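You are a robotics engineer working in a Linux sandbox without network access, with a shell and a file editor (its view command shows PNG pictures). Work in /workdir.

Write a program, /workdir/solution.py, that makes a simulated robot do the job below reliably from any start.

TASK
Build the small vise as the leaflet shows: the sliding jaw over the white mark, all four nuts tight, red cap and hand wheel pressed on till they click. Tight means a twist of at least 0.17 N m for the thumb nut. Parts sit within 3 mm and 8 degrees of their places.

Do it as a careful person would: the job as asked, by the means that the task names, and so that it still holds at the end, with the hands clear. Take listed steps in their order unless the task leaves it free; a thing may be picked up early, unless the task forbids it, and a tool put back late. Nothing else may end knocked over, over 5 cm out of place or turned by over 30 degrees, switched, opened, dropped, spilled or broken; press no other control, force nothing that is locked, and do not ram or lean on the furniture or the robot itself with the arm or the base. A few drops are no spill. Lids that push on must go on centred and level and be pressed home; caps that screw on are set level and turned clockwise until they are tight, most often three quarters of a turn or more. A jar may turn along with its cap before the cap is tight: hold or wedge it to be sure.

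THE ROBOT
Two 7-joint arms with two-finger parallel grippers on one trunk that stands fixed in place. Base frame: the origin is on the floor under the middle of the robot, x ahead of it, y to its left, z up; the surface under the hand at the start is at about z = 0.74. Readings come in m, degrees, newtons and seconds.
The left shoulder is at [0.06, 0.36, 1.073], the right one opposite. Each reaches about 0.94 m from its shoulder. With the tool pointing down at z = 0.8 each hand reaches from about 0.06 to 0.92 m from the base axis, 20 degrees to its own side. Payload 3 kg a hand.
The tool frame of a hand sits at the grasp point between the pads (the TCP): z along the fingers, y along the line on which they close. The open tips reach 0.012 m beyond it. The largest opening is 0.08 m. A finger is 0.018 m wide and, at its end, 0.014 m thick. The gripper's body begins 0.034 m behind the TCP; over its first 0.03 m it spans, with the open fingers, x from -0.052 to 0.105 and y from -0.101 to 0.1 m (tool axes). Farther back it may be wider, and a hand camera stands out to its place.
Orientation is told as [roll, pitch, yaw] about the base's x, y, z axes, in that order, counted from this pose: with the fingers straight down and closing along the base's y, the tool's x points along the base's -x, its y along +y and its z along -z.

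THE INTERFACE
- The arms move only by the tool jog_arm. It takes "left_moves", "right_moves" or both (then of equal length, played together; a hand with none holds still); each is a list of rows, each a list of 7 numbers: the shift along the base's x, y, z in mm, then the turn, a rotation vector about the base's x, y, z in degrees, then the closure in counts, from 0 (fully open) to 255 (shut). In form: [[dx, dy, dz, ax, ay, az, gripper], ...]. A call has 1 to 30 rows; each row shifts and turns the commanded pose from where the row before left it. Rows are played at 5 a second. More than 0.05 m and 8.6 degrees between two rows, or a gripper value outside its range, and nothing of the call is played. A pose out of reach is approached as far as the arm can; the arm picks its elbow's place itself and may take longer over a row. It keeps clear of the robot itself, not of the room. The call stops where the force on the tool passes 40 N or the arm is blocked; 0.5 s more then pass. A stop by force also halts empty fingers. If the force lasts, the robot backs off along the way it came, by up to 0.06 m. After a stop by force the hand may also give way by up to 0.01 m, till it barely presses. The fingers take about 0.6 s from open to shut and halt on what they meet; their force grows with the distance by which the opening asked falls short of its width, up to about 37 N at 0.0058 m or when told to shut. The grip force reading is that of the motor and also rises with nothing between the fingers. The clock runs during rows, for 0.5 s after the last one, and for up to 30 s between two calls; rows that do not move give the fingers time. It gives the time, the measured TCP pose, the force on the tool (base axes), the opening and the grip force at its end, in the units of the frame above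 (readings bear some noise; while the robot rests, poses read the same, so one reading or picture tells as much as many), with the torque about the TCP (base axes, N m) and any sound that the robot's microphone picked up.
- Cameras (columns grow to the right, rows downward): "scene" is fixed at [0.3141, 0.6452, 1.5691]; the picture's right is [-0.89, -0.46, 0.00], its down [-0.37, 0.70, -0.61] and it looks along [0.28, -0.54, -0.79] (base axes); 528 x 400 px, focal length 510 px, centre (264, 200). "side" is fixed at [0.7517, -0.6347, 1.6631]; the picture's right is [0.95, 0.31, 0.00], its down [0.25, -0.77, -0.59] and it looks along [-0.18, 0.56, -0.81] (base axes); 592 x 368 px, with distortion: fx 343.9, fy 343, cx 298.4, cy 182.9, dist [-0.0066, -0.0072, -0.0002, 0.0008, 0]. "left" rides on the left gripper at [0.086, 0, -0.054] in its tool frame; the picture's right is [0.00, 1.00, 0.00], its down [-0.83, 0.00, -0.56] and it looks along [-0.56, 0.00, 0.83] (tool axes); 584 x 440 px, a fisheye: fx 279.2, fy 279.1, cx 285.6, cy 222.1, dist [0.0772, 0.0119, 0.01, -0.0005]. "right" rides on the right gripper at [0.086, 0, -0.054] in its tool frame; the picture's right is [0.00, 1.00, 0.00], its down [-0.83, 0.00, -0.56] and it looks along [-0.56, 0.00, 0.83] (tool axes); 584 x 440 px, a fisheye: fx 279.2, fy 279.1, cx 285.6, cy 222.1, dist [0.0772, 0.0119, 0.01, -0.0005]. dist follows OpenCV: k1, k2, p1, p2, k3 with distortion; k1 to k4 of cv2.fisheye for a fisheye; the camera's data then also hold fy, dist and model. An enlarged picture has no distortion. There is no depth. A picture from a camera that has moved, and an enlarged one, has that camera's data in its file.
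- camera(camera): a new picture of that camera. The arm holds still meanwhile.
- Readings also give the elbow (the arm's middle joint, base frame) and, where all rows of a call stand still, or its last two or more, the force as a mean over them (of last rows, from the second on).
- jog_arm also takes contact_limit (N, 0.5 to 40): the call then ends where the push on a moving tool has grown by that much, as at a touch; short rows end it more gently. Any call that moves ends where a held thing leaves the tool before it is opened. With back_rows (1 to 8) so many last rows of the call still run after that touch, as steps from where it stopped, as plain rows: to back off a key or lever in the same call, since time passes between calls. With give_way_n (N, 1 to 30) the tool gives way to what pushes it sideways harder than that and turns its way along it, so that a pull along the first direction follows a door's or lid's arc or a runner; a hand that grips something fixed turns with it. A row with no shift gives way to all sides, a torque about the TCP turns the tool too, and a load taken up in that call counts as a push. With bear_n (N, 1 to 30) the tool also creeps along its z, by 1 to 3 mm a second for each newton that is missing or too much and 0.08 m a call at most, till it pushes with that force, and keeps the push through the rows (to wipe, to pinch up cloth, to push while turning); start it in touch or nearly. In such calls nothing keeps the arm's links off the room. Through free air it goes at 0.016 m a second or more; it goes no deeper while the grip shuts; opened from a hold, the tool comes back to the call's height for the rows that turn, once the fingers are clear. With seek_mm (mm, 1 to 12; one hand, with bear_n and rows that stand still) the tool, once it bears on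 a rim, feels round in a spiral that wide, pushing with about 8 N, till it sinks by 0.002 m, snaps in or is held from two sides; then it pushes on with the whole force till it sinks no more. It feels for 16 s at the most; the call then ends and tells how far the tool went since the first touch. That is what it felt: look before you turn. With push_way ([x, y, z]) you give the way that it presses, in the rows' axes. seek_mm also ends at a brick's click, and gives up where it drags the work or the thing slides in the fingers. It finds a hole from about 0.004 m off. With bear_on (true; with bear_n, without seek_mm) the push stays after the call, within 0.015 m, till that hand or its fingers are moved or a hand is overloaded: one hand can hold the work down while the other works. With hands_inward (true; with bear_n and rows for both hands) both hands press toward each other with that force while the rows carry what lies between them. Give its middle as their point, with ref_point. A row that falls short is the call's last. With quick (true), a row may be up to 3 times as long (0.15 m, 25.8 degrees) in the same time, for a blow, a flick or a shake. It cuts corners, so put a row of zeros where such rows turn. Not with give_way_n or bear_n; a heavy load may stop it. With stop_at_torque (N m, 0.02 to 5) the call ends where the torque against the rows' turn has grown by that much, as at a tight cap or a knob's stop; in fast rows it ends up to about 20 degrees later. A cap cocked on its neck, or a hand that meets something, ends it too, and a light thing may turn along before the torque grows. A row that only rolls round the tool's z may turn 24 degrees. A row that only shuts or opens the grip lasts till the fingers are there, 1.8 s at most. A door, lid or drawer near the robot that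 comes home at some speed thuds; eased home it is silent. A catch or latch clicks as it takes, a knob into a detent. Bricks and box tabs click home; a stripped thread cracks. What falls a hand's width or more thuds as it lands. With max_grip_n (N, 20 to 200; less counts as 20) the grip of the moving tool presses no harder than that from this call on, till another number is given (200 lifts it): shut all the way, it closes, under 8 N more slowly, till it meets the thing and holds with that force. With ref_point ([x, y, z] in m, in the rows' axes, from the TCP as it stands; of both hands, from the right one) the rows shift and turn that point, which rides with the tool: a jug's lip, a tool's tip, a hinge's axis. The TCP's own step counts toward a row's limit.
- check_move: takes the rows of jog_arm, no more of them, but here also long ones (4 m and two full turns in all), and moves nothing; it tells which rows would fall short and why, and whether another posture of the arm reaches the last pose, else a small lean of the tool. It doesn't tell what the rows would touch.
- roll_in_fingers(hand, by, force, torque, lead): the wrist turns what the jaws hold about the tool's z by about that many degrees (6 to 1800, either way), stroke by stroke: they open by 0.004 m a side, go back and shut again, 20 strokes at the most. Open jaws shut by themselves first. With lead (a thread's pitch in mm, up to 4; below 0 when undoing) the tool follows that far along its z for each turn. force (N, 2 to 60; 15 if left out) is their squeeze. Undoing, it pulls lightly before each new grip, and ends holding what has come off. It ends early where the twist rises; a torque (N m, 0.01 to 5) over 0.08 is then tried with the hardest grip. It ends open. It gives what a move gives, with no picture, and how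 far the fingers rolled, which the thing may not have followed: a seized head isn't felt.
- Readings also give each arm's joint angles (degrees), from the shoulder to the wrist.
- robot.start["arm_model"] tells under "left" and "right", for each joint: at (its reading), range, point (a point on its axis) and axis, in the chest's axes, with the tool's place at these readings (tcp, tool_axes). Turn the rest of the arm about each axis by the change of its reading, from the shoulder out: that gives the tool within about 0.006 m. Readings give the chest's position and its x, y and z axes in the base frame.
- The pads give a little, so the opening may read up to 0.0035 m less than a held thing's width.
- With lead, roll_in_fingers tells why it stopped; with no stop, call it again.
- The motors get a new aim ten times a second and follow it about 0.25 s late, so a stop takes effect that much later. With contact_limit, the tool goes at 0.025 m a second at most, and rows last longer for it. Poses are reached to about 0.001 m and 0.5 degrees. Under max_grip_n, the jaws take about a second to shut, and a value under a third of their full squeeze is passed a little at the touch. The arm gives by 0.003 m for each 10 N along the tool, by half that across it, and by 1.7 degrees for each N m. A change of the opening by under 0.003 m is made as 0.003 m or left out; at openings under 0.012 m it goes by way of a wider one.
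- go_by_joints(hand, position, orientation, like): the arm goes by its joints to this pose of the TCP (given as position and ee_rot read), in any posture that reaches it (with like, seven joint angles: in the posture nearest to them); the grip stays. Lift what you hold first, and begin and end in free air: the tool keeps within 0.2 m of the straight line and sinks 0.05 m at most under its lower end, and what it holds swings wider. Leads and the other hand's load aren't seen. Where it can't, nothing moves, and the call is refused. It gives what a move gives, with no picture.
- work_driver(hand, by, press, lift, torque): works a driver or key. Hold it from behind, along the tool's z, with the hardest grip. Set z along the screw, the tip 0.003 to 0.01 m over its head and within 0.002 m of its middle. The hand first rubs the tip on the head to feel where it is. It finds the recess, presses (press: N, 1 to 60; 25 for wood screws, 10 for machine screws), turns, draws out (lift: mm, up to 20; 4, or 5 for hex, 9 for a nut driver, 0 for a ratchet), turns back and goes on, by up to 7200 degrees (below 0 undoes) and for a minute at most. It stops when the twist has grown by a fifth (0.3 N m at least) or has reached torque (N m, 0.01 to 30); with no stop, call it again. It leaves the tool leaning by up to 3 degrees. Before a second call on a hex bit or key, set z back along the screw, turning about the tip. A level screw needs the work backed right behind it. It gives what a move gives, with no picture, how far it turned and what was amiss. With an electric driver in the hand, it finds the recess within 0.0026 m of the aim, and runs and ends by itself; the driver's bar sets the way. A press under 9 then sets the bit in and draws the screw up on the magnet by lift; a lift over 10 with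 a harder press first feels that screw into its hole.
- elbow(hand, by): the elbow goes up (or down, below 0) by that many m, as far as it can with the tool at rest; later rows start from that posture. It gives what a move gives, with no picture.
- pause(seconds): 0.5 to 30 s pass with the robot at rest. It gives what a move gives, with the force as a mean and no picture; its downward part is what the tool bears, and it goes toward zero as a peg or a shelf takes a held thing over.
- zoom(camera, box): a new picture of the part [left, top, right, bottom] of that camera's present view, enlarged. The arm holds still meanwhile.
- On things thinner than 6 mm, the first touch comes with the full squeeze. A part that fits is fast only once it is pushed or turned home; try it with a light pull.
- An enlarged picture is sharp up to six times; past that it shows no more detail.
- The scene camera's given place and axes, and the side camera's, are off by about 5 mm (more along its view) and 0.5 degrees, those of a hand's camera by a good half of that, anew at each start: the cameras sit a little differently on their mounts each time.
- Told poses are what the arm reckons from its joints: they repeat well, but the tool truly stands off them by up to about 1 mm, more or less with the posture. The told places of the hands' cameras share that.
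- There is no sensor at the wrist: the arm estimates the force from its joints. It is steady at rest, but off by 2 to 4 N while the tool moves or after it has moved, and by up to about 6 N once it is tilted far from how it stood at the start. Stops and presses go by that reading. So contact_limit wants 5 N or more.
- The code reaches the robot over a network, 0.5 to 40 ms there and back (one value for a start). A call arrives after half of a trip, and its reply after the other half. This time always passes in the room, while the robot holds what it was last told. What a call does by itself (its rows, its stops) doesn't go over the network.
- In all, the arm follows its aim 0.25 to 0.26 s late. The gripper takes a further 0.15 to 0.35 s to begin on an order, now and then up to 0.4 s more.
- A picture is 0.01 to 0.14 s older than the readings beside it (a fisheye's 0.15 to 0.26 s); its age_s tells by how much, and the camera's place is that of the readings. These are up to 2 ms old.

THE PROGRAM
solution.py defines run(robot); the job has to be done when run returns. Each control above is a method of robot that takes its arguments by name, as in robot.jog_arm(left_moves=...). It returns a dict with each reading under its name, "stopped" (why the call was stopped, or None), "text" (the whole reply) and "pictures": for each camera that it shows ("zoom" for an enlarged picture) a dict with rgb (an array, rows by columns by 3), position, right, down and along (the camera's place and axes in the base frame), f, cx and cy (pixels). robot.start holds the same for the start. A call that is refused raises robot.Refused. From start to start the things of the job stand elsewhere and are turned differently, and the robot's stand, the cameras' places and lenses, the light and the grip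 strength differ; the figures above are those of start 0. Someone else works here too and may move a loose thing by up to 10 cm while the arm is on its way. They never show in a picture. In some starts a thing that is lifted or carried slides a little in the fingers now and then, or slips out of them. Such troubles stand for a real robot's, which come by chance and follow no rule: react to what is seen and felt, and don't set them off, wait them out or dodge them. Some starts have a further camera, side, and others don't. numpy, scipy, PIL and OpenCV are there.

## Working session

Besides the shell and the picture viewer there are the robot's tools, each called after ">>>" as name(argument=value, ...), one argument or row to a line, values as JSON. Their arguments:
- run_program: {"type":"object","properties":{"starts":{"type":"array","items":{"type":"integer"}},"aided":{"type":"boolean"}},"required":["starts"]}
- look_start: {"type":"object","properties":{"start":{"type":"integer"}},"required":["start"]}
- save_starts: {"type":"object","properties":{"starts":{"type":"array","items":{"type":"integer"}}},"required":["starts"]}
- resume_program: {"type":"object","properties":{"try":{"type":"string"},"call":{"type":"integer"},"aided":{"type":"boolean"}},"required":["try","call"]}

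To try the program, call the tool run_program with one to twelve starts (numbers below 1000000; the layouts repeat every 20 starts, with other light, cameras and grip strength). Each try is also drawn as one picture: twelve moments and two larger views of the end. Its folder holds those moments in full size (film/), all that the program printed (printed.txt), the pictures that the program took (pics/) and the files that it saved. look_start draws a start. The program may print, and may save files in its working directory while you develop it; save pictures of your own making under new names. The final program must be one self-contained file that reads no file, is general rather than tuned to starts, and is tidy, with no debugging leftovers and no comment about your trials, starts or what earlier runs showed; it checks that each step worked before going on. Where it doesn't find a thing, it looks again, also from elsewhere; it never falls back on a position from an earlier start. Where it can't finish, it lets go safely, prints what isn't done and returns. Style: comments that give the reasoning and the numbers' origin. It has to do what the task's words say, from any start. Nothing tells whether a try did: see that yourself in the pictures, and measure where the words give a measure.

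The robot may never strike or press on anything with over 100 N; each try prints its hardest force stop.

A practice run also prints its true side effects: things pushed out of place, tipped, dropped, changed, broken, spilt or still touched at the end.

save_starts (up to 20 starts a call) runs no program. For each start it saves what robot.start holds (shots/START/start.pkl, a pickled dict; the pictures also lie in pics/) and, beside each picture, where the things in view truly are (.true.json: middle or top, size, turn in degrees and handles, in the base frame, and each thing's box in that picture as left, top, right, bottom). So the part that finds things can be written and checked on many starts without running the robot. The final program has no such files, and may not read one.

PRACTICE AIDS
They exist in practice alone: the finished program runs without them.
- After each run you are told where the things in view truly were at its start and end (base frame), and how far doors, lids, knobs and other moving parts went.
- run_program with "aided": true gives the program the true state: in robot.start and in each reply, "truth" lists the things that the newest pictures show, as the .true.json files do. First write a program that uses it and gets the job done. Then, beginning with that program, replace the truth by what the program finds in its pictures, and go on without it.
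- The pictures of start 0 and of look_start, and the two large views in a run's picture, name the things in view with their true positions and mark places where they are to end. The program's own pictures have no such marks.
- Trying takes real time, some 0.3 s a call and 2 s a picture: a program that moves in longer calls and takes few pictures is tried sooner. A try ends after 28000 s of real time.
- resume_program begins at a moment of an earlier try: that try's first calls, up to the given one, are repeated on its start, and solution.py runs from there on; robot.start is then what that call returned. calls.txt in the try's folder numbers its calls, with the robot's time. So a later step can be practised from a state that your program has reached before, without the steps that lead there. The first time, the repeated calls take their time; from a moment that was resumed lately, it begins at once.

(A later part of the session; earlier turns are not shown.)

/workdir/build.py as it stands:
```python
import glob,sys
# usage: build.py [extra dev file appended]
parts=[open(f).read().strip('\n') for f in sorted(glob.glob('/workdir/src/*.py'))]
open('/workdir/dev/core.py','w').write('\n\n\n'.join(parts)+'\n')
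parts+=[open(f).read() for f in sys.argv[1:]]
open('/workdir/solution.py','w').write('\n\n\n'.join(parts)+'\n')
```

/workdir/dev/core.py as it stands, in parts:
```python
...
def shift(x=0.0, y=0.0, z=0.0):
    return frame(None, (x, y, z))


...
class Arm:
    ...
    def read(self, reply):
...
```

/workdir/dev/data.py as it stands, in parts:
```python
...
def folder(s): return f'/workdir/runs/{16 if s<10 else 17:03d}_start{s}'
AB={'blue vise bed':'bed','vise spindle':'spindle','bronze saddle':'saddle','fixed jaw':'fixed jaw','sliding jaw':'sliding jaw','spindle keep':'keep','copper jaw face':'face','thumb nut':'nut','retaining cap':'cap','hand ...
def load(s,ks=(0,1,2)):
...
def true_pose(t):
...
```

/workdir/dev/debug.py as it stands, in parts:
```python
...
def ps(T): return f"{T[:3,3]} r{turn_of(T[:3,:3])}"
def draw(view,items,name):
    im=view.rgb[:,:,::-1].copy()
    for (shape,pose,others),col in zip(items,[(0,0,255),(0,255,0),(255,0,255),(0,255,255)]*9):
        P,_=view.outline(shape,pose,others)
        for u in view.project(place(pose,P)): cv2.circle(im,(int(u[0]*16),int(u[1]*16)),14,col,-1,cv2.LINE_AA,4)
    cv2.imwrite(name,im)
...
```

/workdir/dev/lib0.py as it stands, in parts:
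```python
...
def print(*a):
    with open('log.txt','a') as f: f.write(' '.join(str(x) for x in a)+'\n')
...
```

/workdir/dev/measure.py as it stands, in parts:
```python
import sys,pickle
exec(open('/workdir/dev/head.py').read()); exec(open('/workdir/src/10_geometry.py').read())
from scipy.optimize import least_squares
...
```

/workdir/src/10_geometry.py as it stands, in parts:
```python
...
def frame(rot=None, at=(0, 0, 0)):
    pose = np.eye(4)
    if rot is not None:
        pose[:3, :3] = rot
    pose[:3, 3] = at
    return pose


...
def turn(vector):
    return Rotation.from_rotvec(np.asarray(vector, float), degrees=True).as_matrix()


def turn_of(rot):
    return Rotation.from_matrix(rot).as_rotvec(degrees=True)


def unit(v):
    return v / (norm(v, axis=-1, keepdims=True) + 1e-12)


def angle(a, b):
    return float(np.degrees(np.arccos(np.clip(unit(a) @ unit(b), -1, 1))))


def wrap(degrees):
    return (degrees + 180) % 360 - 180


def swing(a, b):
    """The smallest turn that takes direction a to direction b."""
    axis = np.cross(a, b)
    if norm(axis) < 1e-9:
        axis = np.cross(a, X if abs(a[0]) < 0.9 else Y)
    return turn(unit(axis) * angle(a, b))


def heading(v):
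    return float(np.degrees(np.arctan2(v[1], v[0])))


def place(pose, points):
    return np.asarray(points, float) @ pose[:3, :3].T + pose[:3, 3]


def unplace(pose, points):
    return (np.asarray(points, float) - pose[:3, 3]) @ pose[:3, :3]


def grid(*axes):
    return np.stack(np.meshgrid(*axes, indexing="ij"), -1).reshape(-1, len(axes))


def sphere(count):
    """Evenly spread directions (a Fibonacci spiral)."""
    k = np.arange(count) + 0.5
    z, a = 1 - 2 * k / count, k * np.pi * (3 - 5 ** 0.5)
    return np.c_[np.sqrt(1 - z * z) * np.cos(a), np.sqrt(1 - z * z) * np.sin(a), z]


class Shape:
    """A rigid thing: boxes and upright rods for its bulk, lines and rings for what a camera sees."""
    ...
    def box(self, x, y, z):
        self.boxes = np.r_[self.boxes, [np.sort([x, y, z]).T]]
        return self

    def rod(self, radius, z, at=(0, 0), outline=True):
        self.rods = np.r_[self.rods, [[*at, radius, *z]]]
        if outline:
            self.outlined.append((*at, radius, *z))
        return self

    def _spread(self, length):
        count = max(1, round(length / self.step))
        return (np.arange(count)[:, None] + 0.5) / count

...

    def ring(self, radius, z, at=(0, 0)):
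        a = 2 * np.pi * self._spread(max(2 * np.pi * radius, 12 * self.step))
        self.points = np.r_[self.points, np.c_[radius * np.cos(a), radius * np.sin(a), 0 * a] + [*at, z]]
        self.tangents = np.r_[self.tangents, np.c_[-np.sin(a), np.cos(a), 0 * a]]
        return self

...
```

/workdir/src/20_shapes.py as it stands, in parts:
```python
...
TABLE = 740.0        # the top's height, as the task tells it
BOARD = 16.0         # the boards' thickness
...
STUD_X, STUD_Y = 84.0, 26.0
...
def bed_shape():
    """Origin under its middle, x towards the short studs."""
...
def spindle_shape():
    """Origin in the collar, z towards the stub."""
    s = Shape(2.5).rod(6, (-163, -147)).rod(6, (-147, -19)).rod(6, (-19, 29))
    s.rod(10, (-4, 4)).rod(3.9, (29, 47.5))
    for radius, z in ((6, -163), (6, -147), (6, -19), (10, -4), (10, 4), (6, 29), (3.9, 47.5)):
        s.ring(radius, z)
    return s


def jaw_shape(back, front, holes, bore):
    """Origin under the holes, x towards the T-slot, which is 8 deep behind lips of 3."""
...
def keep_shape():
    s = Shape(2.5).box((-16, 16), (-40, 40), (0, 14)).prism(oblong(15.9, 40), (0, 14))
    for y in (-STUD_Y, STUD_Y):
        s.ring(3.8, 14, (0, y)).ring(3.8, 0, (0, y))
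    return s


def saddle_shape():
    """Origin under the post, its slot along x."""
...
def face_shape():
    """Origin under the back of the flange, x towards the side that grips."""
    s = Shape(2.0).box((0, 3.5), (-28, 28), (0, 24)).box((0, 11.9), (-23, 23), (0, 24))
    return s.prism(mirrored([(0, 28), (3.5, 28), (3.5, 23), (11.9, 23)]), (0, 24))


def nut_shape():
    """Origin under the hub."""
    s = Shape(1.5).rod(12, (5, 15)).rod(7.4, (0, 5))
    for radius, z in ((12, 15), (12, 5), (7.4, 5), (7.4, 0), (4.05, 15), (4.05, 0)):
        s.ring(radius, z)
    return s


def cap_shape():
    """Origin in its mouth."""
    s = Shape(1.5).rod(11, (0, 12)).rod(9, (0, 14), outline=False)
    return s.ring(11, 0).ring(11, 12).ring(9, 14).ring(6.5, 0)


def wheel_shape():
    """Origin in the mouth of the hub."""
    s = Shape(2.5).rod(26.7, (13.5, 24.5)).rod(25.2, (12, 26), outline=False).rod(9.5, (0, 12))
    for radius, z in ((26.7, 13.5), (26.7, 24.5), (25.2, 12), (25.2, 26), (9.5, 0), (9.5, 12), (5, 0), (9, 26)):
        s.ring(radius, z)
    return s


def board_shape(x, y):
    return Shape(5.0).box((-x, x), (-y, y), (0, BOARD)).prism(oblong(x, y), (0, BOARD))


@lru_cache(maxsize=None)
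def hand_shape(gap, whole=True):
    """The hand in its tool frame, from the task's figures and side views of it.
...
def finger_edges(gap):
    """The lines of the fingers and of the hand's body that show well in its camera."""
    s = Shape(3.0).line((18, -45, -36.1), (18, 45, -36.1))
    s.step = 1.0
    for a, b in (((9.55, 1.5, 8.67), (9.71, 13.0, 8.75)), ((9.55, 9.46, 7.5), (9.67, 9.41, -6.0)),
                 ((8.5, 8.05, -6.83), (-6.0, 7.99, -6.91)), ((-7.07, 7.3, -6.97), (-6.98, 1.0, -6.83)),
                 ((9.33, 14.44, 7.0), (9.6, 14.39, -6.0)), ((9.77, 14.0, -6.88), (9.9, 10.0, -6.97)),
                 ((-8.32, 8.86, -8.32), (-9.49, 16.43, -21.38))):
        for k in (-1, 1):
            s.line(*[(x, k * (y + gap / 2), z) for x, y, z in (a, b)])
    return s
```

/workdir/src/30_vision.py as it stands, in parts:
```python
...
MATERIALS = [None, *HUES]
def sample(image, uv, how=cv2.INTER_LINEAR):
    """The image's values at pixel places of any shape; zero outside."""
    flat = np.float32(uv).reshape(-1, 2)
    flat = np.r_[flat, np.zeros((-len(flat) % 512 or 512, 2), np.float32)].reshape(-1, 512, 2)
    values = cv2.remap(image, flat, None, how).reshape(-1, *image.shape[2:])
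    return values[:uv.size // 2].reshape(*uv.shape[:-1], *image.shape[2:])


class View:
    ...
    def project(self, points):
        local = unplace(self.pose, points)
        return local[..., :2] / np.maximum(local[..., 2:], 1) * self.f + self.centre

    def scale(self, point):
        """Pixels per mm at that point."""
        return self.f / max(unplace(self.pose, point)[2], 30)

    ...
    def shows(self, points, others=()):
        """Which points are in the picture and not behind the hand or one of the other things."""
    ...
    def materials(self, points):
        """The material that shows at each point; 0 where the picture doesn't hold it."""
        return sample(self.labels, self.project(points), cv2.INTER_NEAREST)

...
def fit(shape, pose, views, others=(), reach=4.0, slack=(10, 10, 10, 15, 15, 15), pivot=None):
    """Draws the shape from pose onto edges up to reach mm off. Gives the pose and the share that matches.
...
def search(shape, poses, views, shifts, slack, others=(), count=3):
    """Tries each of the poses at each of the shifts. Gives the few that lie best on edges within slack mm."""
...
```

View /workdir/pics/m.png

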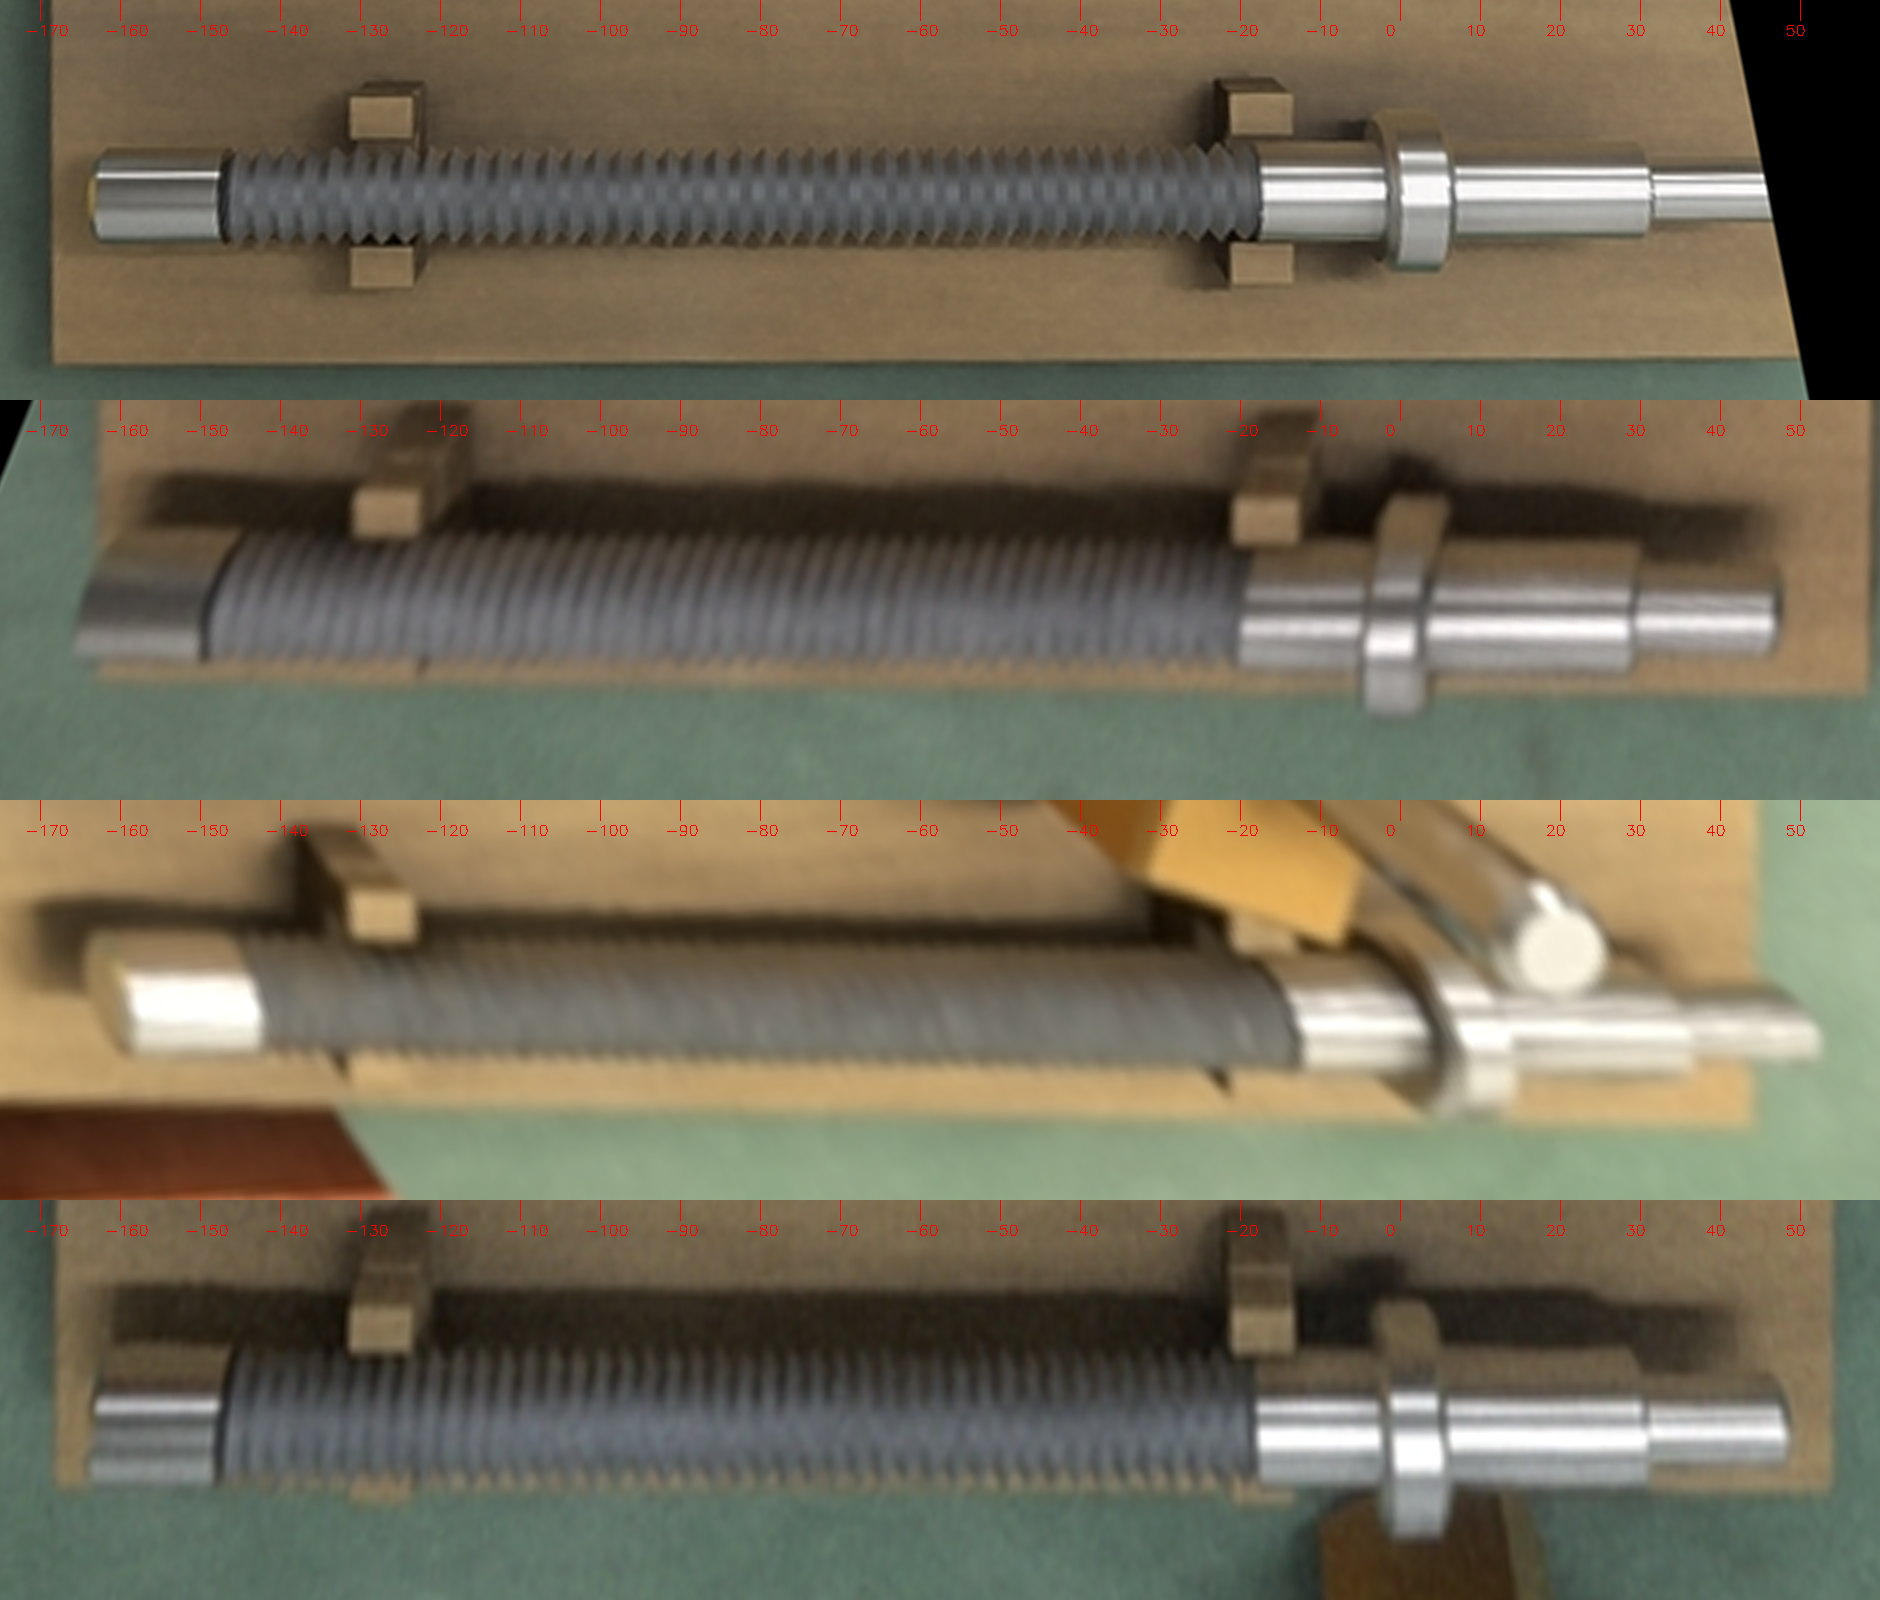

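```bash
cd /workdir
python - <<'E'
p='src/20_shapes.py'; s=open(p).read()
s=s.replace('''    s = Shape(2.5).rod(6, (-163, -147)).rod(6, (-147, -19)).rod(6, (-19, 29))
    s.rod(10, (-4, 4)).rod(3.9, (29, 47.5))
    for radius, z in ((6, -163), (6, -147), (6, -19), (10, -4), (10, 4), (6, 29), (3.9, 47.5)):
        s.ring(radius, z)
    return s
''','''    s = Shape(6.0).rod(6, (-163.5, -148)).rod(5.4, (-148, -19)).rod(6, (-19, 29))
    s.rod(10, (-4, 4)).rod(3.9, (29, 47.5))
    for radius, z in ((6, -163.5), (5.8, -148), (5.8, -19), (10, -4), (10, 4), (6, 29), (3.9, 47.5)):
        s.ring(radius, z, count=24)
    return s


def cradle_shape():
    """The two cradles on the jaw board, in the frame of the spindle that lies in them."""
    return Shape(2.0).box((-12, 12), (-14, 0), (-133, -122)).box((-12, 12), (-14, 0), (-23, -12))
''')
s=s.replace('''@lru_cache(maxsize=None)
def hand_shape''','''def leaflet_shape():
    """An A3 card with the room behind it. Origin in its lower edge, z up its slant."""
    return Shape(10.0).box((0, 60), (-210, 210), (0, 297))


@lru_cache(maxsize=None)
def hand_shape''')
s=s.replace("    s.step = 1.0\n","    s.step = 1.0                                              # the one long line is not to outvote the fingers\n")
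open(p,'w').write(s)
p='src/10_geometry.py'; s=open(p).read()
s=s.replace('''    def ring(self, radius, z, at=(0, 0)):
        a = 2 * np.pi * self._spread(max(2 * np.pi * radius, 12 * self.step))''','''    def ring(self, radius, z, at=(0, 0), count=12):
        a = 2 * np.pi * self._spread(max(2 * np.pi * radius, count * self.step))''')
open(p,'w').write(s)
E
cat > src/50_scene.py <<'E'
# ---------------------------------------------------------------------------------------------
# Finding the things on the table.
# ---------------------------------------------------------------------------------------------

SIDES = [Z, -Z, X, -X, Y, -Y]
HALF_TURN = [np.eye(4), frame(turn(180 * Z))]
SPINS = [frame(turn(a * Z)) for a in range(0, 360, 15)]


@dataclass(eq=False)
class Kind:
    name: str
    shape: Shape
    material: str
    plan: tuple                  # its length and width from above
    ups: list                    # its own directions that can point up when it rests; the usual one first
    twins: list = field(default_factory=lambda: [np.eye(4)])      # turns that leave it the same
    count: int = 1
    enough: float = 0.42         # the share of matching edges that shows it is there; bare ground gives under 0.3

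    def resting(self, up, yaw, at):
        """Its pose when it rests with its middle over the point at."""
        rot = turn(yaw * Z) @ swing(up, Z)
        return frame(rot, at - rot @ self.shape.middle * (1, 1, 0) - Z * (self.shape.skin @ up).min())

    def attitudes(self, stage):
        """Rotations to search: as it usually rests, then leaning or on other sides, then any."""
        step = np.clip(np.degrees(5 / self.shape.radius), 2, 14)
        if self.twins is SPINS:
            ups = [self.ups, [turn(a * X) @ Z for a in np.arange(step, 180, step)], []][stage]
        else:
            leaning = [turn(lean * turn(a * Z) @ X) @ self.ups[0] for lean in (12, 24, 35) for a in range(0, 360, 45)]
            ups = [self.ups[:1], self.ups[1:] + leaning, sphere(70)][stage] if stage == 0 or self.ups[1:] else []
        return [turn(yaw * Z) @ swing(up, Z) for up in ups
                for yaw in np.arange(0, 360, 360 if self.twins is SPINS and abs(up[2]) == 1 else step * (1 + stage / 2))]


BED = Kind("bed", bed_shape(), "blue", (200, 84), [Z])
JAW_BOARD = Kind("jaw board", board_shape(115, 125), "wood", (230, 250), [Z], HALF_TURN, enough=0.3)
FITTINGS_BOARD = Kind("fittings board", board_shape(85, 125), "wood", (170, 250), [Z], HALF_TURN, enough=0.3)
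SPINDLE = Kind("spindle", spindle_shape(), "grey", (210, 12), [Y], SPINS, enough=0.3)
FIXED_JAW = Kind("fixed jaw", jaw_shape(-16, 26, (-STUD_Y, STUD_Y), 3.6), "grey", (80, 40), SIDES)
SLIDING_JAW = Kind("sliding jaw", jaw_shape(-22, 28, (0,), 6.5), "grey", (80, 46), SIDES)
KEEP = Kind("keep", keep_shape(), "grey", (80, 32), SIDES, HALF_TURN)
SADDLE = Kind("saddle", saddle_shape(), "brass", (40, 28), [Z, X, -X, Y, -Y], HALF_TURN)
FACE = Kind("face", face_shape(), "copper", (52, 14), [Z, X, -X], [np.eye(4), frame(turn(180 * X), (0, 0, 24))], 2)
NUT = Kind("nut", nut_shape(), "brass", (22, 22), [Z, unit(np.array([0, 5, 4.6])), Y, -Z], SPINS, 4)
CAP = Kind("cap", cap_shape(), "red", (20, 20), [Z, Y, -Z], SPINS)
WHEEL = Kind("wheel", wheel_shape(), "grey", (50, 20), [Y, -Z, unit(np.array([0, 12, 15.7]))], SPINS, enough=0.36)
PARTS = [SPINDLE, FIXED_JAW, SLIDING_JAW, KEEP, SADDLE, FACE, NUT, CAP, WHEEL]


@dataclass(eq=False)
class Thing:
    shape: Shape
    pose: np.ndarray
    kind: Kind = None

    @property
    def middle(self):
        return place(self.pose, self.shape.middle)

    def distance(self, points):
        return self.shape.distance(unplace(self.pose, points))

    def skin(self):
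        return place(self.pose, self.shape.skin)


def settled(kind, pose):
    """The pose put exactly at rest on the table or a board, if it is nearly so; else None."""
    middle = place(pose, kind.shape.middle)
    for twin in kind.twins[:1] if kind.twins is SPINS else kind.twins:
        rot = (pose @ twin)[:3, :3]
        for up in kind.ups:
            if kind.twins is SPINS:
                rot = rot @ turn((heading(rot[2]) - 90) * Z)           # spun so that its y points most upward
            if angle(rot @ up, Z) < 8 - kind.shape.radius / 25:
                yaw = turn_of(swing(rot @ up, Z) @ rot @ swing(Z, up))[2]
                for level in (TABLE, TABLE + BOARD):
                    rest = kind.resting(up, yaw, np.r_[middle[:2], level])
                    if abs(place(rest, kind.shape.middle)[2] - middle[2]) < 3:
                        return rest
    return None


def best_views(views, middle, radius, count=4):
    """The views that show that spot best, one for each place of a camera."""
    ring = middle + radius * sphere(20)
    ranked = sorted(((view.shows(ring).mean() ** 2 * view.scale(middle) * unit(view.eye - middle)[2], k)
                     for k, view in enumerate(views)), reverse=True)
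    chosen = []
    for worth, k in ranked:
        if worth > 0.15 * ranked[0][0] and (radius > 80 or all(norm(views[k].eye - v.eye) > 20 for v in chosen)):
            chosen.append(views[k])
    return chosen[:count + 2 * (radius > 80)]


def hue_share(kind, pose, views, others):
    """How much of what the views should show of the thing has its colour (or the white of a glare)."""
    middle = kind.shape.middle
    points = place(pose, middle + 0.8 * (kind.shape.skin[::len(kind.shape.skin) // 100 + 1] - middle))
    labels = np.concatenate([view.materials(points[view.shows(points, others)]) for view in views])
    return (np.sum(labels == MATERIALS.index(kind.material)) + 0.5 * np.sum(
        (labels == MATERIALS.index("grey")) & (kind.material != "grey"))) / (len(labels) + 1)


def locate(kind, middle, views, others, stage, span=(12, 12, 12), shape=None):
    """Searches round middle for a thing of that kind. Gives its pose and how well it matches (0 to 1)."""
    shape = shape or kind.shape
    poses = [frame(rot, middle - rot @ shape.middle) for rot in kind.attitudes(stage)]
    if not (poses and views):
        return None, 0.0
    step = 2 + min(shape.radius / 50, 2)
    shifts = grid(*[step * np.arange(-(s // step), s // step + 1) for s in span])
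    slack = (8, 8, 6, 10, 10, 10) if kind.ups[1:] else (10, 10, 1.5, 0.3, 0.3, 5)
    found = [fit(shape, pose, views, others, 1.6 * step, slack) for pose in search(shape, poses, views[:3], shifts, step, others, 4)]
    return max(((pose, share * min(1.0, 0.4 + hue_share(kind, pose, views, others))) for pose, share in found),
               key=lambda pair: pair[1])


class Chart:
    """The views laid over each other on level planes: which share of them shows which material where."""

    CELL = 4.0
    XS, YS = np.arange(150, 1050, CELL), np.arange(-850, 750, CELL)       # all that the arms can reach

    def __init__(self, views):
        self.views, self.plane = views, grid(self.XS, self.YS, [0])
        self.counts = lru_cache(maxsize=None)(self._counts)
        self.green = self.share("table", TABLE + 3) > 0
        solid = cv2.morphologyEx(np.uint8(self.share("table", TABLE + 3) > 0.5), cv2.MORPH_OPEN, np.ones((7, 7)))
        self.top = cv2.fillConvexPoly(0 * solid, cv2.convexHull(cv2.findNonZero(solid)), 1) > 0

    def _counts(self, z):
        counts = np.zeros((len(MATERIALS), len(self.plane)), np.uint8)
        for view in self.views:
            counts[view.materials(self.plane + z * Z), np.arange(len(self.plane))] += 1
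        return counts.reshape(-1, len(self.XS), len(self.YS))

    def share(self, material, z):
        counts = self.counts(z)
        return np.float32(counts[MATERIALS.index(material)]) / np.maximum(counts[1:].sum(0, dtype=np.uint8), 2)

    def at(self, layer, points):
        return sample(np.float32(layer), (points[..., 1::-1] - (self.YS[0], self.XS[0])) / self.CELL)

    def spots(self, layers, plan, count, least=0.2):
        """Where an oblong of that plan is fullest and its rim emptiest: points and the oblong's yaws."""
        reach = int(norm(plan) / 2 / self.CELL) + 4
        cells = grid(*[self.CELL * np.arange(-reach, reach + 1)] * 2, [0])
        best, which = np.zeros(self.top.shape, np.float32), np.zeros((*self.top.shape, 2))
        for yaw in np.arange(0, 180, 180 if plan[0] == plan[1] else max(2, 1000 / max(plan))):
            out = (np.abs(cells @ turn(yaw * Z))[:, :2] - np.array(plan) / 2).max(1).reshape(2 * reach + 1, -1)
            inside, rim = out <= 0, (out > 4) & (out < 13)
            for z, layer in layers.items():
                match = cv2.filter2D(layer, -1, np.float32(inside / inside.sum() - 0.7 * rim / rim.sum()))
                which[match > best] = z, yaw
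                best = np.maximum(best, match)
        found = []
        while len(found) < count and best.max() > least:
            i, j = np.unravel_index(best.argmax(), best.shape)
            found.append((np.array([self.XS[i], self.YS[j], which[i, j, 0]]), which[i, j, 1]))
            cv2.circle(best, (int(j), int(i)), int((max(plan) / 4 + 10) / self.CELL), 0, -1)
        return found


class Scene:
    """What is known of the table: its things, the leaflet and the heaps of cloth."""

    def __init__(self):
        self.bed, self.built, self.loose, self.boards, self.cradles, self.leaflet = None, [], [], [], [], []

    def update(self, views):
        """Finds everything anew that is not yet built in. Large things first, since they hide the rest."""
        self.chart = chart = Chart(views)
        hidden = np.float32(chart.top & ~chart.green)
        self.leaflet = []
        for at, yaw in chart.spots({TABLE: hidden * (chart.share("wood", TABLE + 3) < 0.5)}, (170, 420), 1, 0.5):
            self.leaflet = [Thing(leaflet_shape(), frame(turn((wrap(2 * yaw) / 2) * Z), at) @ frame(turn(27 * Y), -85 * X))]
        self.heights = self._heaps()
        self.boards, self.loose = [], []
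        self.boards = self._find([JAW_BOARD, FITTINGS_BOARD], [TABLE + BOARD / 2])
        if not self.built:
            self.bed = None
        self.bed = (self._find([BED], [TABLE + 30]) or [None])[0]
        wanted = [kind for kind in PARTS for _ in range(kind.count - sum(thing.kind is kind for thing in self.built))]
        self.loose = self._find(wanted, TABLE + np.arange(8, 100 if self.built else 50, 11))

    def _heaps(self):
        """Heights of the large blue or yellow things: as high as no view sees the table through them."""
        chart = self.chart
        cloth = (chart.share("denim", TABLE + 3) + chart.share("brass", TABLE + 3) > 0.6) & ~chart.green
        cloth = cv2.morphologyEx(np.uint8(cloth), cv2.MORPH_CLOSE, np.ones((3, 3)))
        _, patches, sizes, _ = cv2.connectedComponentsWithStats(cv2.morphologyEx(cloth, cv2.MORPH_OPEN, np.ones((4, 4))))
        inside = (patches > 0) & (sizes[patches, cv2.CC_STAT_AREA] * chart.CELL ** 2 > 5000)
        heights = np.zeros(inside.shape, np.float32)
        for z in range(20, 170, 20):
            heights[inside] = z
            inside &= chart.share("denim", TABLE + z) + chart.share("brass", TABLE + z) > 0.8
        return heights

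    def solids(self):
        return ([self.bed] if self.bed else []) + self.built + self.loose + self.boards

    def _find(self, wanted, heights):
        """Finds things of the wanted kinds. The best matches are taken first and explain their spots."""
        chart, found, wanted = self.chart, [], list(wanted)
        for stage in range(3):
            for _ in range(2):
                known = self.solids() + found
                matches = [(*self._match(kind, at, known, stage), kind) for kind in dict.fromkeys(wanted)
                           for at, _ in chart.spots(self._layers(kind, heights, known), kind.plan,
                                                    wanted.count(kind) + (4 if kind.material == "grey" else 2) // (1 + stage))]
                before = len(wanted)
                for pose, share, kind in sorted(matches, key=lambda match: -match[1] / match[2].enough):
                    thing = Thing(kind.shape, pose, kind)
                    thing.share = share, stage
                    if kind in wanted and share > kind.enough * (1.25, 1.1, 1)[stage] and not any(
                            np.mean(other.distance(thing.skin()) < -2) > 0.1 or other.distance(thing.middle[None]) < 0
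                            for other in found + self.built):
                        found.append(thing)
                        wanted.remove(kind)
                self.tried = getattr(self, 'tried', []) + [(stage, k.name, round(s, 2)) for _, s, k in matches]
                if len(wanted) == before:
                    break
        return found

    def _layers(self, kind, heights, known):
        """Where the kind's material shows on the table's top and no known thing explains it."""
        chart, layers = self.chart, {}
        for z in heights:
            layer = chart.share(kind.material, z) * chart.top * (cv2.dilate(self.heights, np.ones((3, 3))) == 0)
            cells = np.flatnonzero(layer)
            for thing in known + self.leaflet:
                if thing in self.leaflet:
                    x, y, _ = unplace(thing.pose, chart.plane[cells] + TABLE * Z).T
                    layer.flat[cells[(x > -5) & (np.abs(y) < 215 + x)]] = 0
                elif thing not in self.boards:
                    layer.flat[cells[thing.distance(chart.plane[cells] + z * Z) < 5]] = 0
            layers[z] = layer
        return layers

    def _match(self, kind, at, known, stage):
        span = np.r_[[6 + min(max(kind.plan) / 6, 14)] * 2, 12 + kind.shape.radius / 8 if kind.ups[1:] or kind is SPINDLE else 0]
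        if not span[2]:
            at = np.r_[at[:2], TABLE + kind.shape.middle[2]]
        elif kind is SADDLE:
            at = at + 12 * Z                                           # its bronze body is the lower half
        return locate(kind, at, best_views(self.chart.views, at, kind.shape.radius), known, stage, span)
E
python build.py dev/debug.py dev/e6.py
cat > dev/c5.py <<'E'
from data import *
import time
ks=(0,1,2)
for s in map(int,sys.argv[1:]):
    views,truth,_=load(s,ks); t0=time.time(); sc=Scene(); sc.update(views); out=[]
    things=sc.solids()
    for t in truth:
        if t['kind'] in('shirt','cloth','leaflet'): continue
        m=[x for x in things if x.kind.name==t['kind']]
        if not m: out.append(f"MISS {t['kind']}"); continue
        x=min(m,key=lambda x:norm(x.middle-t['c'])); e=x.middle-t['c']
        if 'board' in t['kind']: e[2]=0
        tilt=angle(x.pose[:3,2],Z); P=true_pose(t); de=abs(tilt-t['tilt'])
        if x.kind is FACE: de=min(de,abs(180-tilt-t['tilt']))
        if P is not None: de=angle(P[:3,2],x.pose[:3,2]) if x.kind.twins is SPINS else min(norm(turn_of((inv(P)@x.pose@w)[:3,:3])) for w in x.kind.twins)
        bad=norm(e)>4.5 or de>7
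        out.append(f"{'BAD ' if bad else ''}{t['kind'][:5]} {x.share[0]:.2f}{'/'+str(x.share[1]) if x.share[1] else ''}"+(f" {e} {de:.0f}" if bad else ''))
    print(s,f'{time.time()-t0:.0f}s',len(sc.leaflet),', '.join(out),flush=True)
    pickle.dump([(x.kind.name,x.pose) for x in things],open(f'/workdir/pics/found{s}.pkl','wb'))
E
cd dev; python c5.py 0 1 2 & python c5.py 3 4 5; wait
```

```text
3 39s 1 bed 0.80, spind 0.41, saddl 0.71, fixed 0.81, slidi 0.79, keep 0.83, face 0.71, face 0.76, nut 0.66, nut 0.68, nut 0.72, nut 0.73, cap 0.83, BAD wheel 0.40/1 [226.28 336.07 -21.29] 51, fitti 0.86, jaw b 0.65
0 40s 1 bed 0.70, spind 0.41, saddl 0.54, fixed 0.76, slidi 0.78, keep 0.83, face 0.71, face 0.72, nut 0.70, nut 0.53, nut 0.67, nut 0.72, cap 0.86, MISS wheel, fitti 0.88, jaw b 0.67
4 38s 1 bed 0.69, spind 0.38, saddl 0.62, fixed 0.69, slidi 0.77, keep 0.79, face 0.68, face 0.66, nut 0.54, BAD nut 0.71 [76.51  0.92 11.96] 88, nut 0.57, nut 0.71, cap 0.81, MISS wheel, jaw b 0.78, fitti 0.85
1 39s 1 bed 0.76, spind 0.47, saddl 0.73, fixed 0.79, slidi 0.75, keep 0.83, face 0.70, face 0.69, nut 0.74, nut 0.69, nut 0.62, nut 0.61, cap 0.83, MISS wheel, jaw b 0.90, fitti 0.83
2 40s 1 bed 0.68, spind 0.44, saddl 0.69, fixed 0.80, slidi 0.74, keep 0.76, face 0.68, face 0.75, nut 0.57, nut 0.67, nut 0.70, nut 0.70, cap 0.68, MISS wheel, jaw b 0.69, fitti 0.88
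5 135s 1 bed 0.75, spind 0.36/1, saddl 0.71, fixed 0.80, slidi 0.74, keep 0.83, face 0.69, face 0.76, nut 0.71, BAD nut 0.71 [154.98  45.11  17.8 ] 178, nut 0.71, BAD nut 0.71 [ 98.98 -15.89   1.8 ] 2, cap 0.77, MISS wheel, jaw b 0.74, fitti 0.95
```

```bash
cd /workdir/dev; cat > c6.py <<'E'
from data import *
ims=[]
for s in (0,1,4):
    views,truth,_=load(s); t=[t for t in truth if t['kind']=='wheel'][0]; fb=[t for t in truth if t['kind']=='fittings board'][0]
    h=turn(fb['yaw']*Z)@X; P=frame(np.c_[np.cross(Z,h),Z,h],t['c'])@shift(z=-13); vs=best_views(views,t['c'],30)
    p,sh=fit(WHEEL.shape,P,vs,(),4); print(s,ps(inv(P)@p),sh,hue_share(WHEEL,p,vs,()),len(vs))
    for v in vs[:4]:
        draw(v,[(WHEEL.shape,p,())],'/tmp/x.png'); im=cv2.imread('/tmp/x.png'); im=np.uint8(255*(im/255)**.6); c=v.project(t['c']); r=45*v.scale(t['c'])
        ims.append(cv2.resize(cv2.getRectSubPix(im,(int(2*r),)*2,tuple(c)),(400,400),interpolation=cv2.INTER_CUBIC))
    ims+=[ims[0]*0]*(-len(ims)%4)
cv2.imwrite('/workdir/pics/m.png',np.vstack([np.hstack(ims[i:i+4]) for i in range(0,len(ims),4)]))
for s in (4,5): print(s,[(n,place(p,(0,0,7)).round()) for n,p in pickle.load(open(f'/workdir/pics/found{s}.pkl','rb')) if n=='nut'])
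E
python c6.py
```

```text
0 [-0.74  2.2  -0.42] r[ 0.26 -0.46 -0.02] 0.5829864074503532 0.6401098901098901 4
1 [-3.85  0.65 -0.33] r[-0.14  0.15 -0.  ] 0.5932775919531014 0.6272493573264781 4
4 [-1.34  1.27 -0.27] r[ 0.41  0.27 -0.01] 0.5451758351067028 0.708904109589041 3
4 [('nut', array([ 411., -321.,  763.])), ('nut', array([ 488., -236.,  763.])), ('nut', array([ 612., -208.,  751.]))]
5 [('nut', array([ 448., -259.,  764.])), ('nut', array([ 453., -106.,  749.])), ('nut', array([ 452., -262.,  753.]))]
```

View /workdir/pics/m.png

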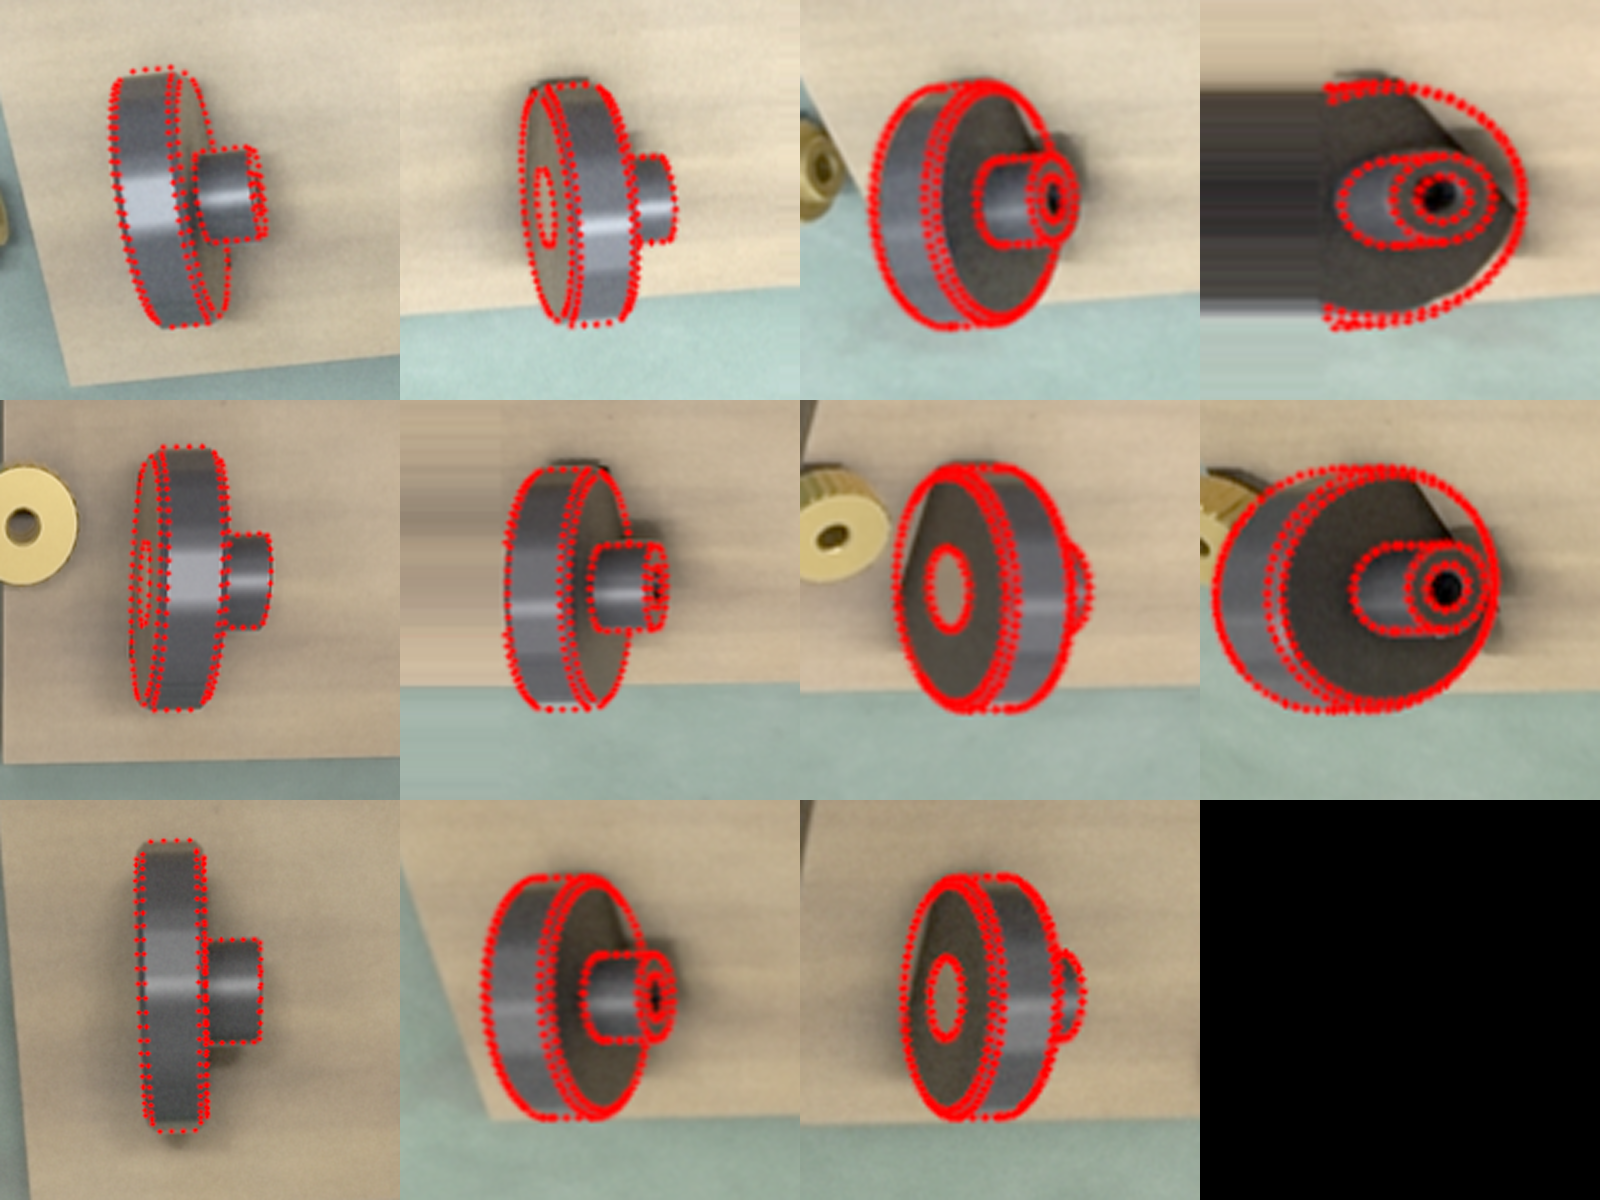

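```bash
cd /workdir/dev; cat > c7.py <<'E'
from data import *
for s in (0,4,5):
    views,truth,_=load(s); ch=Chart(views); sc=Scene(); sc.chart=ch; sc.heights=sc._heaps()
    for t in truth:
        if t['kind'] in('wheel','nut'):
            kind=WHEEL if t['kind']=='wheel' else NUT
            sp=ch.spots(sc._layers(kind,TABLE+np.arange(8,50,11),[]),kind.plan,30,.05); d=[norm(a-t['c']) for a,_ in sp]; k=int(np.argmin(d))
            print(s,t['kind'],t['c'],'rank',k,sp[k][0]-t['c'],'top',ch.at(ch.top,t['c'][None]),[round(float(ch.at(ch.share(m,t['c'][2]+3),t['c'][None]+(7,0,0))[0]),2) for m in('grey','brass','wood')],round(sc._match(kind,sp[k][0],[],0)[1],2))
E
python c7.py
```

```text
0 nut [ 563. -269.  763.] rank 1 [-1. -1.  7.] top [1.] [0.2, 0.8, 0.0] 0.7
0 nut [ 640. -439.  752.] rank 4 [ 2. -3. -4.] top [1.] [0.0, 0.7, 0.3] 0.53
0 nut [ 489. -283.  763.] rank 0 [-3.  1.  7.] top [1.] [0.12, 0.88, 0.0] 0.67
0 nut [ 552. -317.  763.] rank 3 [-2. -1.  7.] top [1.] [0.25, 0.75, 0.0] 0.72
0 wheel [ 632. -379.  774.] rank 11 [ 74. 285.   7.] top [1.] [0.94, 0.0, 0.06] 0.19
4 nut [ 613. -208.  750.] rank 1 [ 1.  2. -2.] top [1.] [0.0, 0.6, 0.15] 0.54
4 nut [ 335. -322.  752.] rank 27 [-1.  0. -4.] top [1.] [0.0, 0.5, 0.5] 0.37
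4 nut [ 489. -236.  763.] rank 2 [-3. -2.  7.] top [1.] [0.25, 0.62, 0.12] 0.57
4 nut [ 412. -321.  763.] rank 0 [-2. -1.  7.] top [1.] [0.0, 0.92, 0.08] 0.71
4 wheel [ 555. -330.  774.] rank 21 [183. 144. -26.] top [1.] [0.75, 0.0, 0.25] 0.33
5 nut [ 453. -106.  747.] rank 0 [1. 0. 1.] top [1.] [0.0, 1.0, 0.0] 0.71
5 nut [ 293. -304.  747.] rank 7 [57. 62. 23.] top [1.] [0.38, 0.12, 0.5] 0.72
5 nut [ 449. -259.  763.] rank 1 [-3.  1.  7.] top [1.] [0.0, 1.0, 0.0] 0.71
5 nut [ 349. -243.  763.] rank 7 [1. 1. 7.] top [1.] [0.47, 0.5, 0.03] 0.72
5 wheel [ 537. -270.  774.] rank 27 [197. -16. -26.] top [1.] [0.7, 0.0, 0.3] 0.33
```

```bash
cd /workdir/dev; cat > c7.py <<'E'
from data import *
import cProfile,pstats
ims=[]
for s in (0,5):
    views,truth,_=load(s); sc=Scene(); pr=cProfile.Profile(); pr.runcall(sc.update,views) if s==0 else None
    if s==0: pstats.Stats(pr).sort_stats('cumtime').print_stats(22); print([t for t in sc.tried if t[1]=='wheel'])
    else: sc.chart=Chart(views); sc.heights=sc._heaps()
    L=sc._layers(WHEEL if s==0 else NUT,[748,759,770,781],sc.solids()); ims.append(np.hstack([np.uint8(255*l) for l in L.values()]+[np.uint8(sc.heights*1.5)]))
cv2.imwrite('/workdir/pics/m.png',np.vstack(ims))
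E
python c7.py | cut -c1-170 | grep -v "^$"
```

```text
         27454478 function calls (27454421 primitive calls) in 42.820 seconds
   Ordered by: cumulative time
   List reduced from 278 to 22 due to restriction <22>
   ncalls  tottime  percall  cumtime  percall filename:lineno(function)
        1    0.000    0.000   42.820   42.820 /workdir/dev/core.py:881(update)
        3    0.001    0.000   41.158   13.719 /workdir/dev/core.py:913(_find)
       60    0.002    0.000   38.054    0.634 /workdir/dev/core.py:951(_match)
       60    0.011    0.000   37.915    0.632 /workdir/dev/core.py:815(locate)
       58    4.742    0.082   27.048    0.466 /workdir/dev/core.py:526(search)
    25490    0.410    0.000   21.153    0.001 /workdir/dev/core.py:478(outline)
    28626    0.779    0.000   11.018    0.000 /workdir/dev/core.py:416(shows)
      232    0.174    0.001   10.013    0.043 /workdir/dev/core.py:487(fit)
     9664    0.230    0.000    9.696    0.001 /workdir/dev/core.py:500(matches)
    25490    1.468    0.000    8.842    0.000 /workdir/dev/core.py:136(edges)
   635103    6.996    0.000    6.996    0.000 {method 'reduce' of 'numpy.ufunc' objects}
    55569    2.847    0.000    6.915    0.000 /workdir/dev/core.py:152(hides)
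    53046    1.232    0.000    3.271    0.000 /workdir/dev/core.py:539(<genexpr>)
      103    0.217    0.002    3.010    0.029 /workdir/dev/core.py:467(edge_maps)
     7808    0.602    0.000    2.367    0.000 /workdir/dev/core.py:455(nearest_edges)
       16    0.188    0.012    2.354    0.147 /workdir/dev/core.py:855(spots)
      116    0.155    0.001    2.213    0.019 /workdir/dev/core.py:440(tensor)
   154060    1.494    0.000    2.183    0.000 /workdir/dev/core.py:398(project)
[(0, 'wheel', np.float64(0.27)), (0, 'wheel', 0.17), (0, 'wheel', 0.17), (0, 'wheel', 0.16), (0, 'wheel', np.float64(0.25)), (0, 'wheel', np.float64(0.27)), (0, 'wheel', 
```

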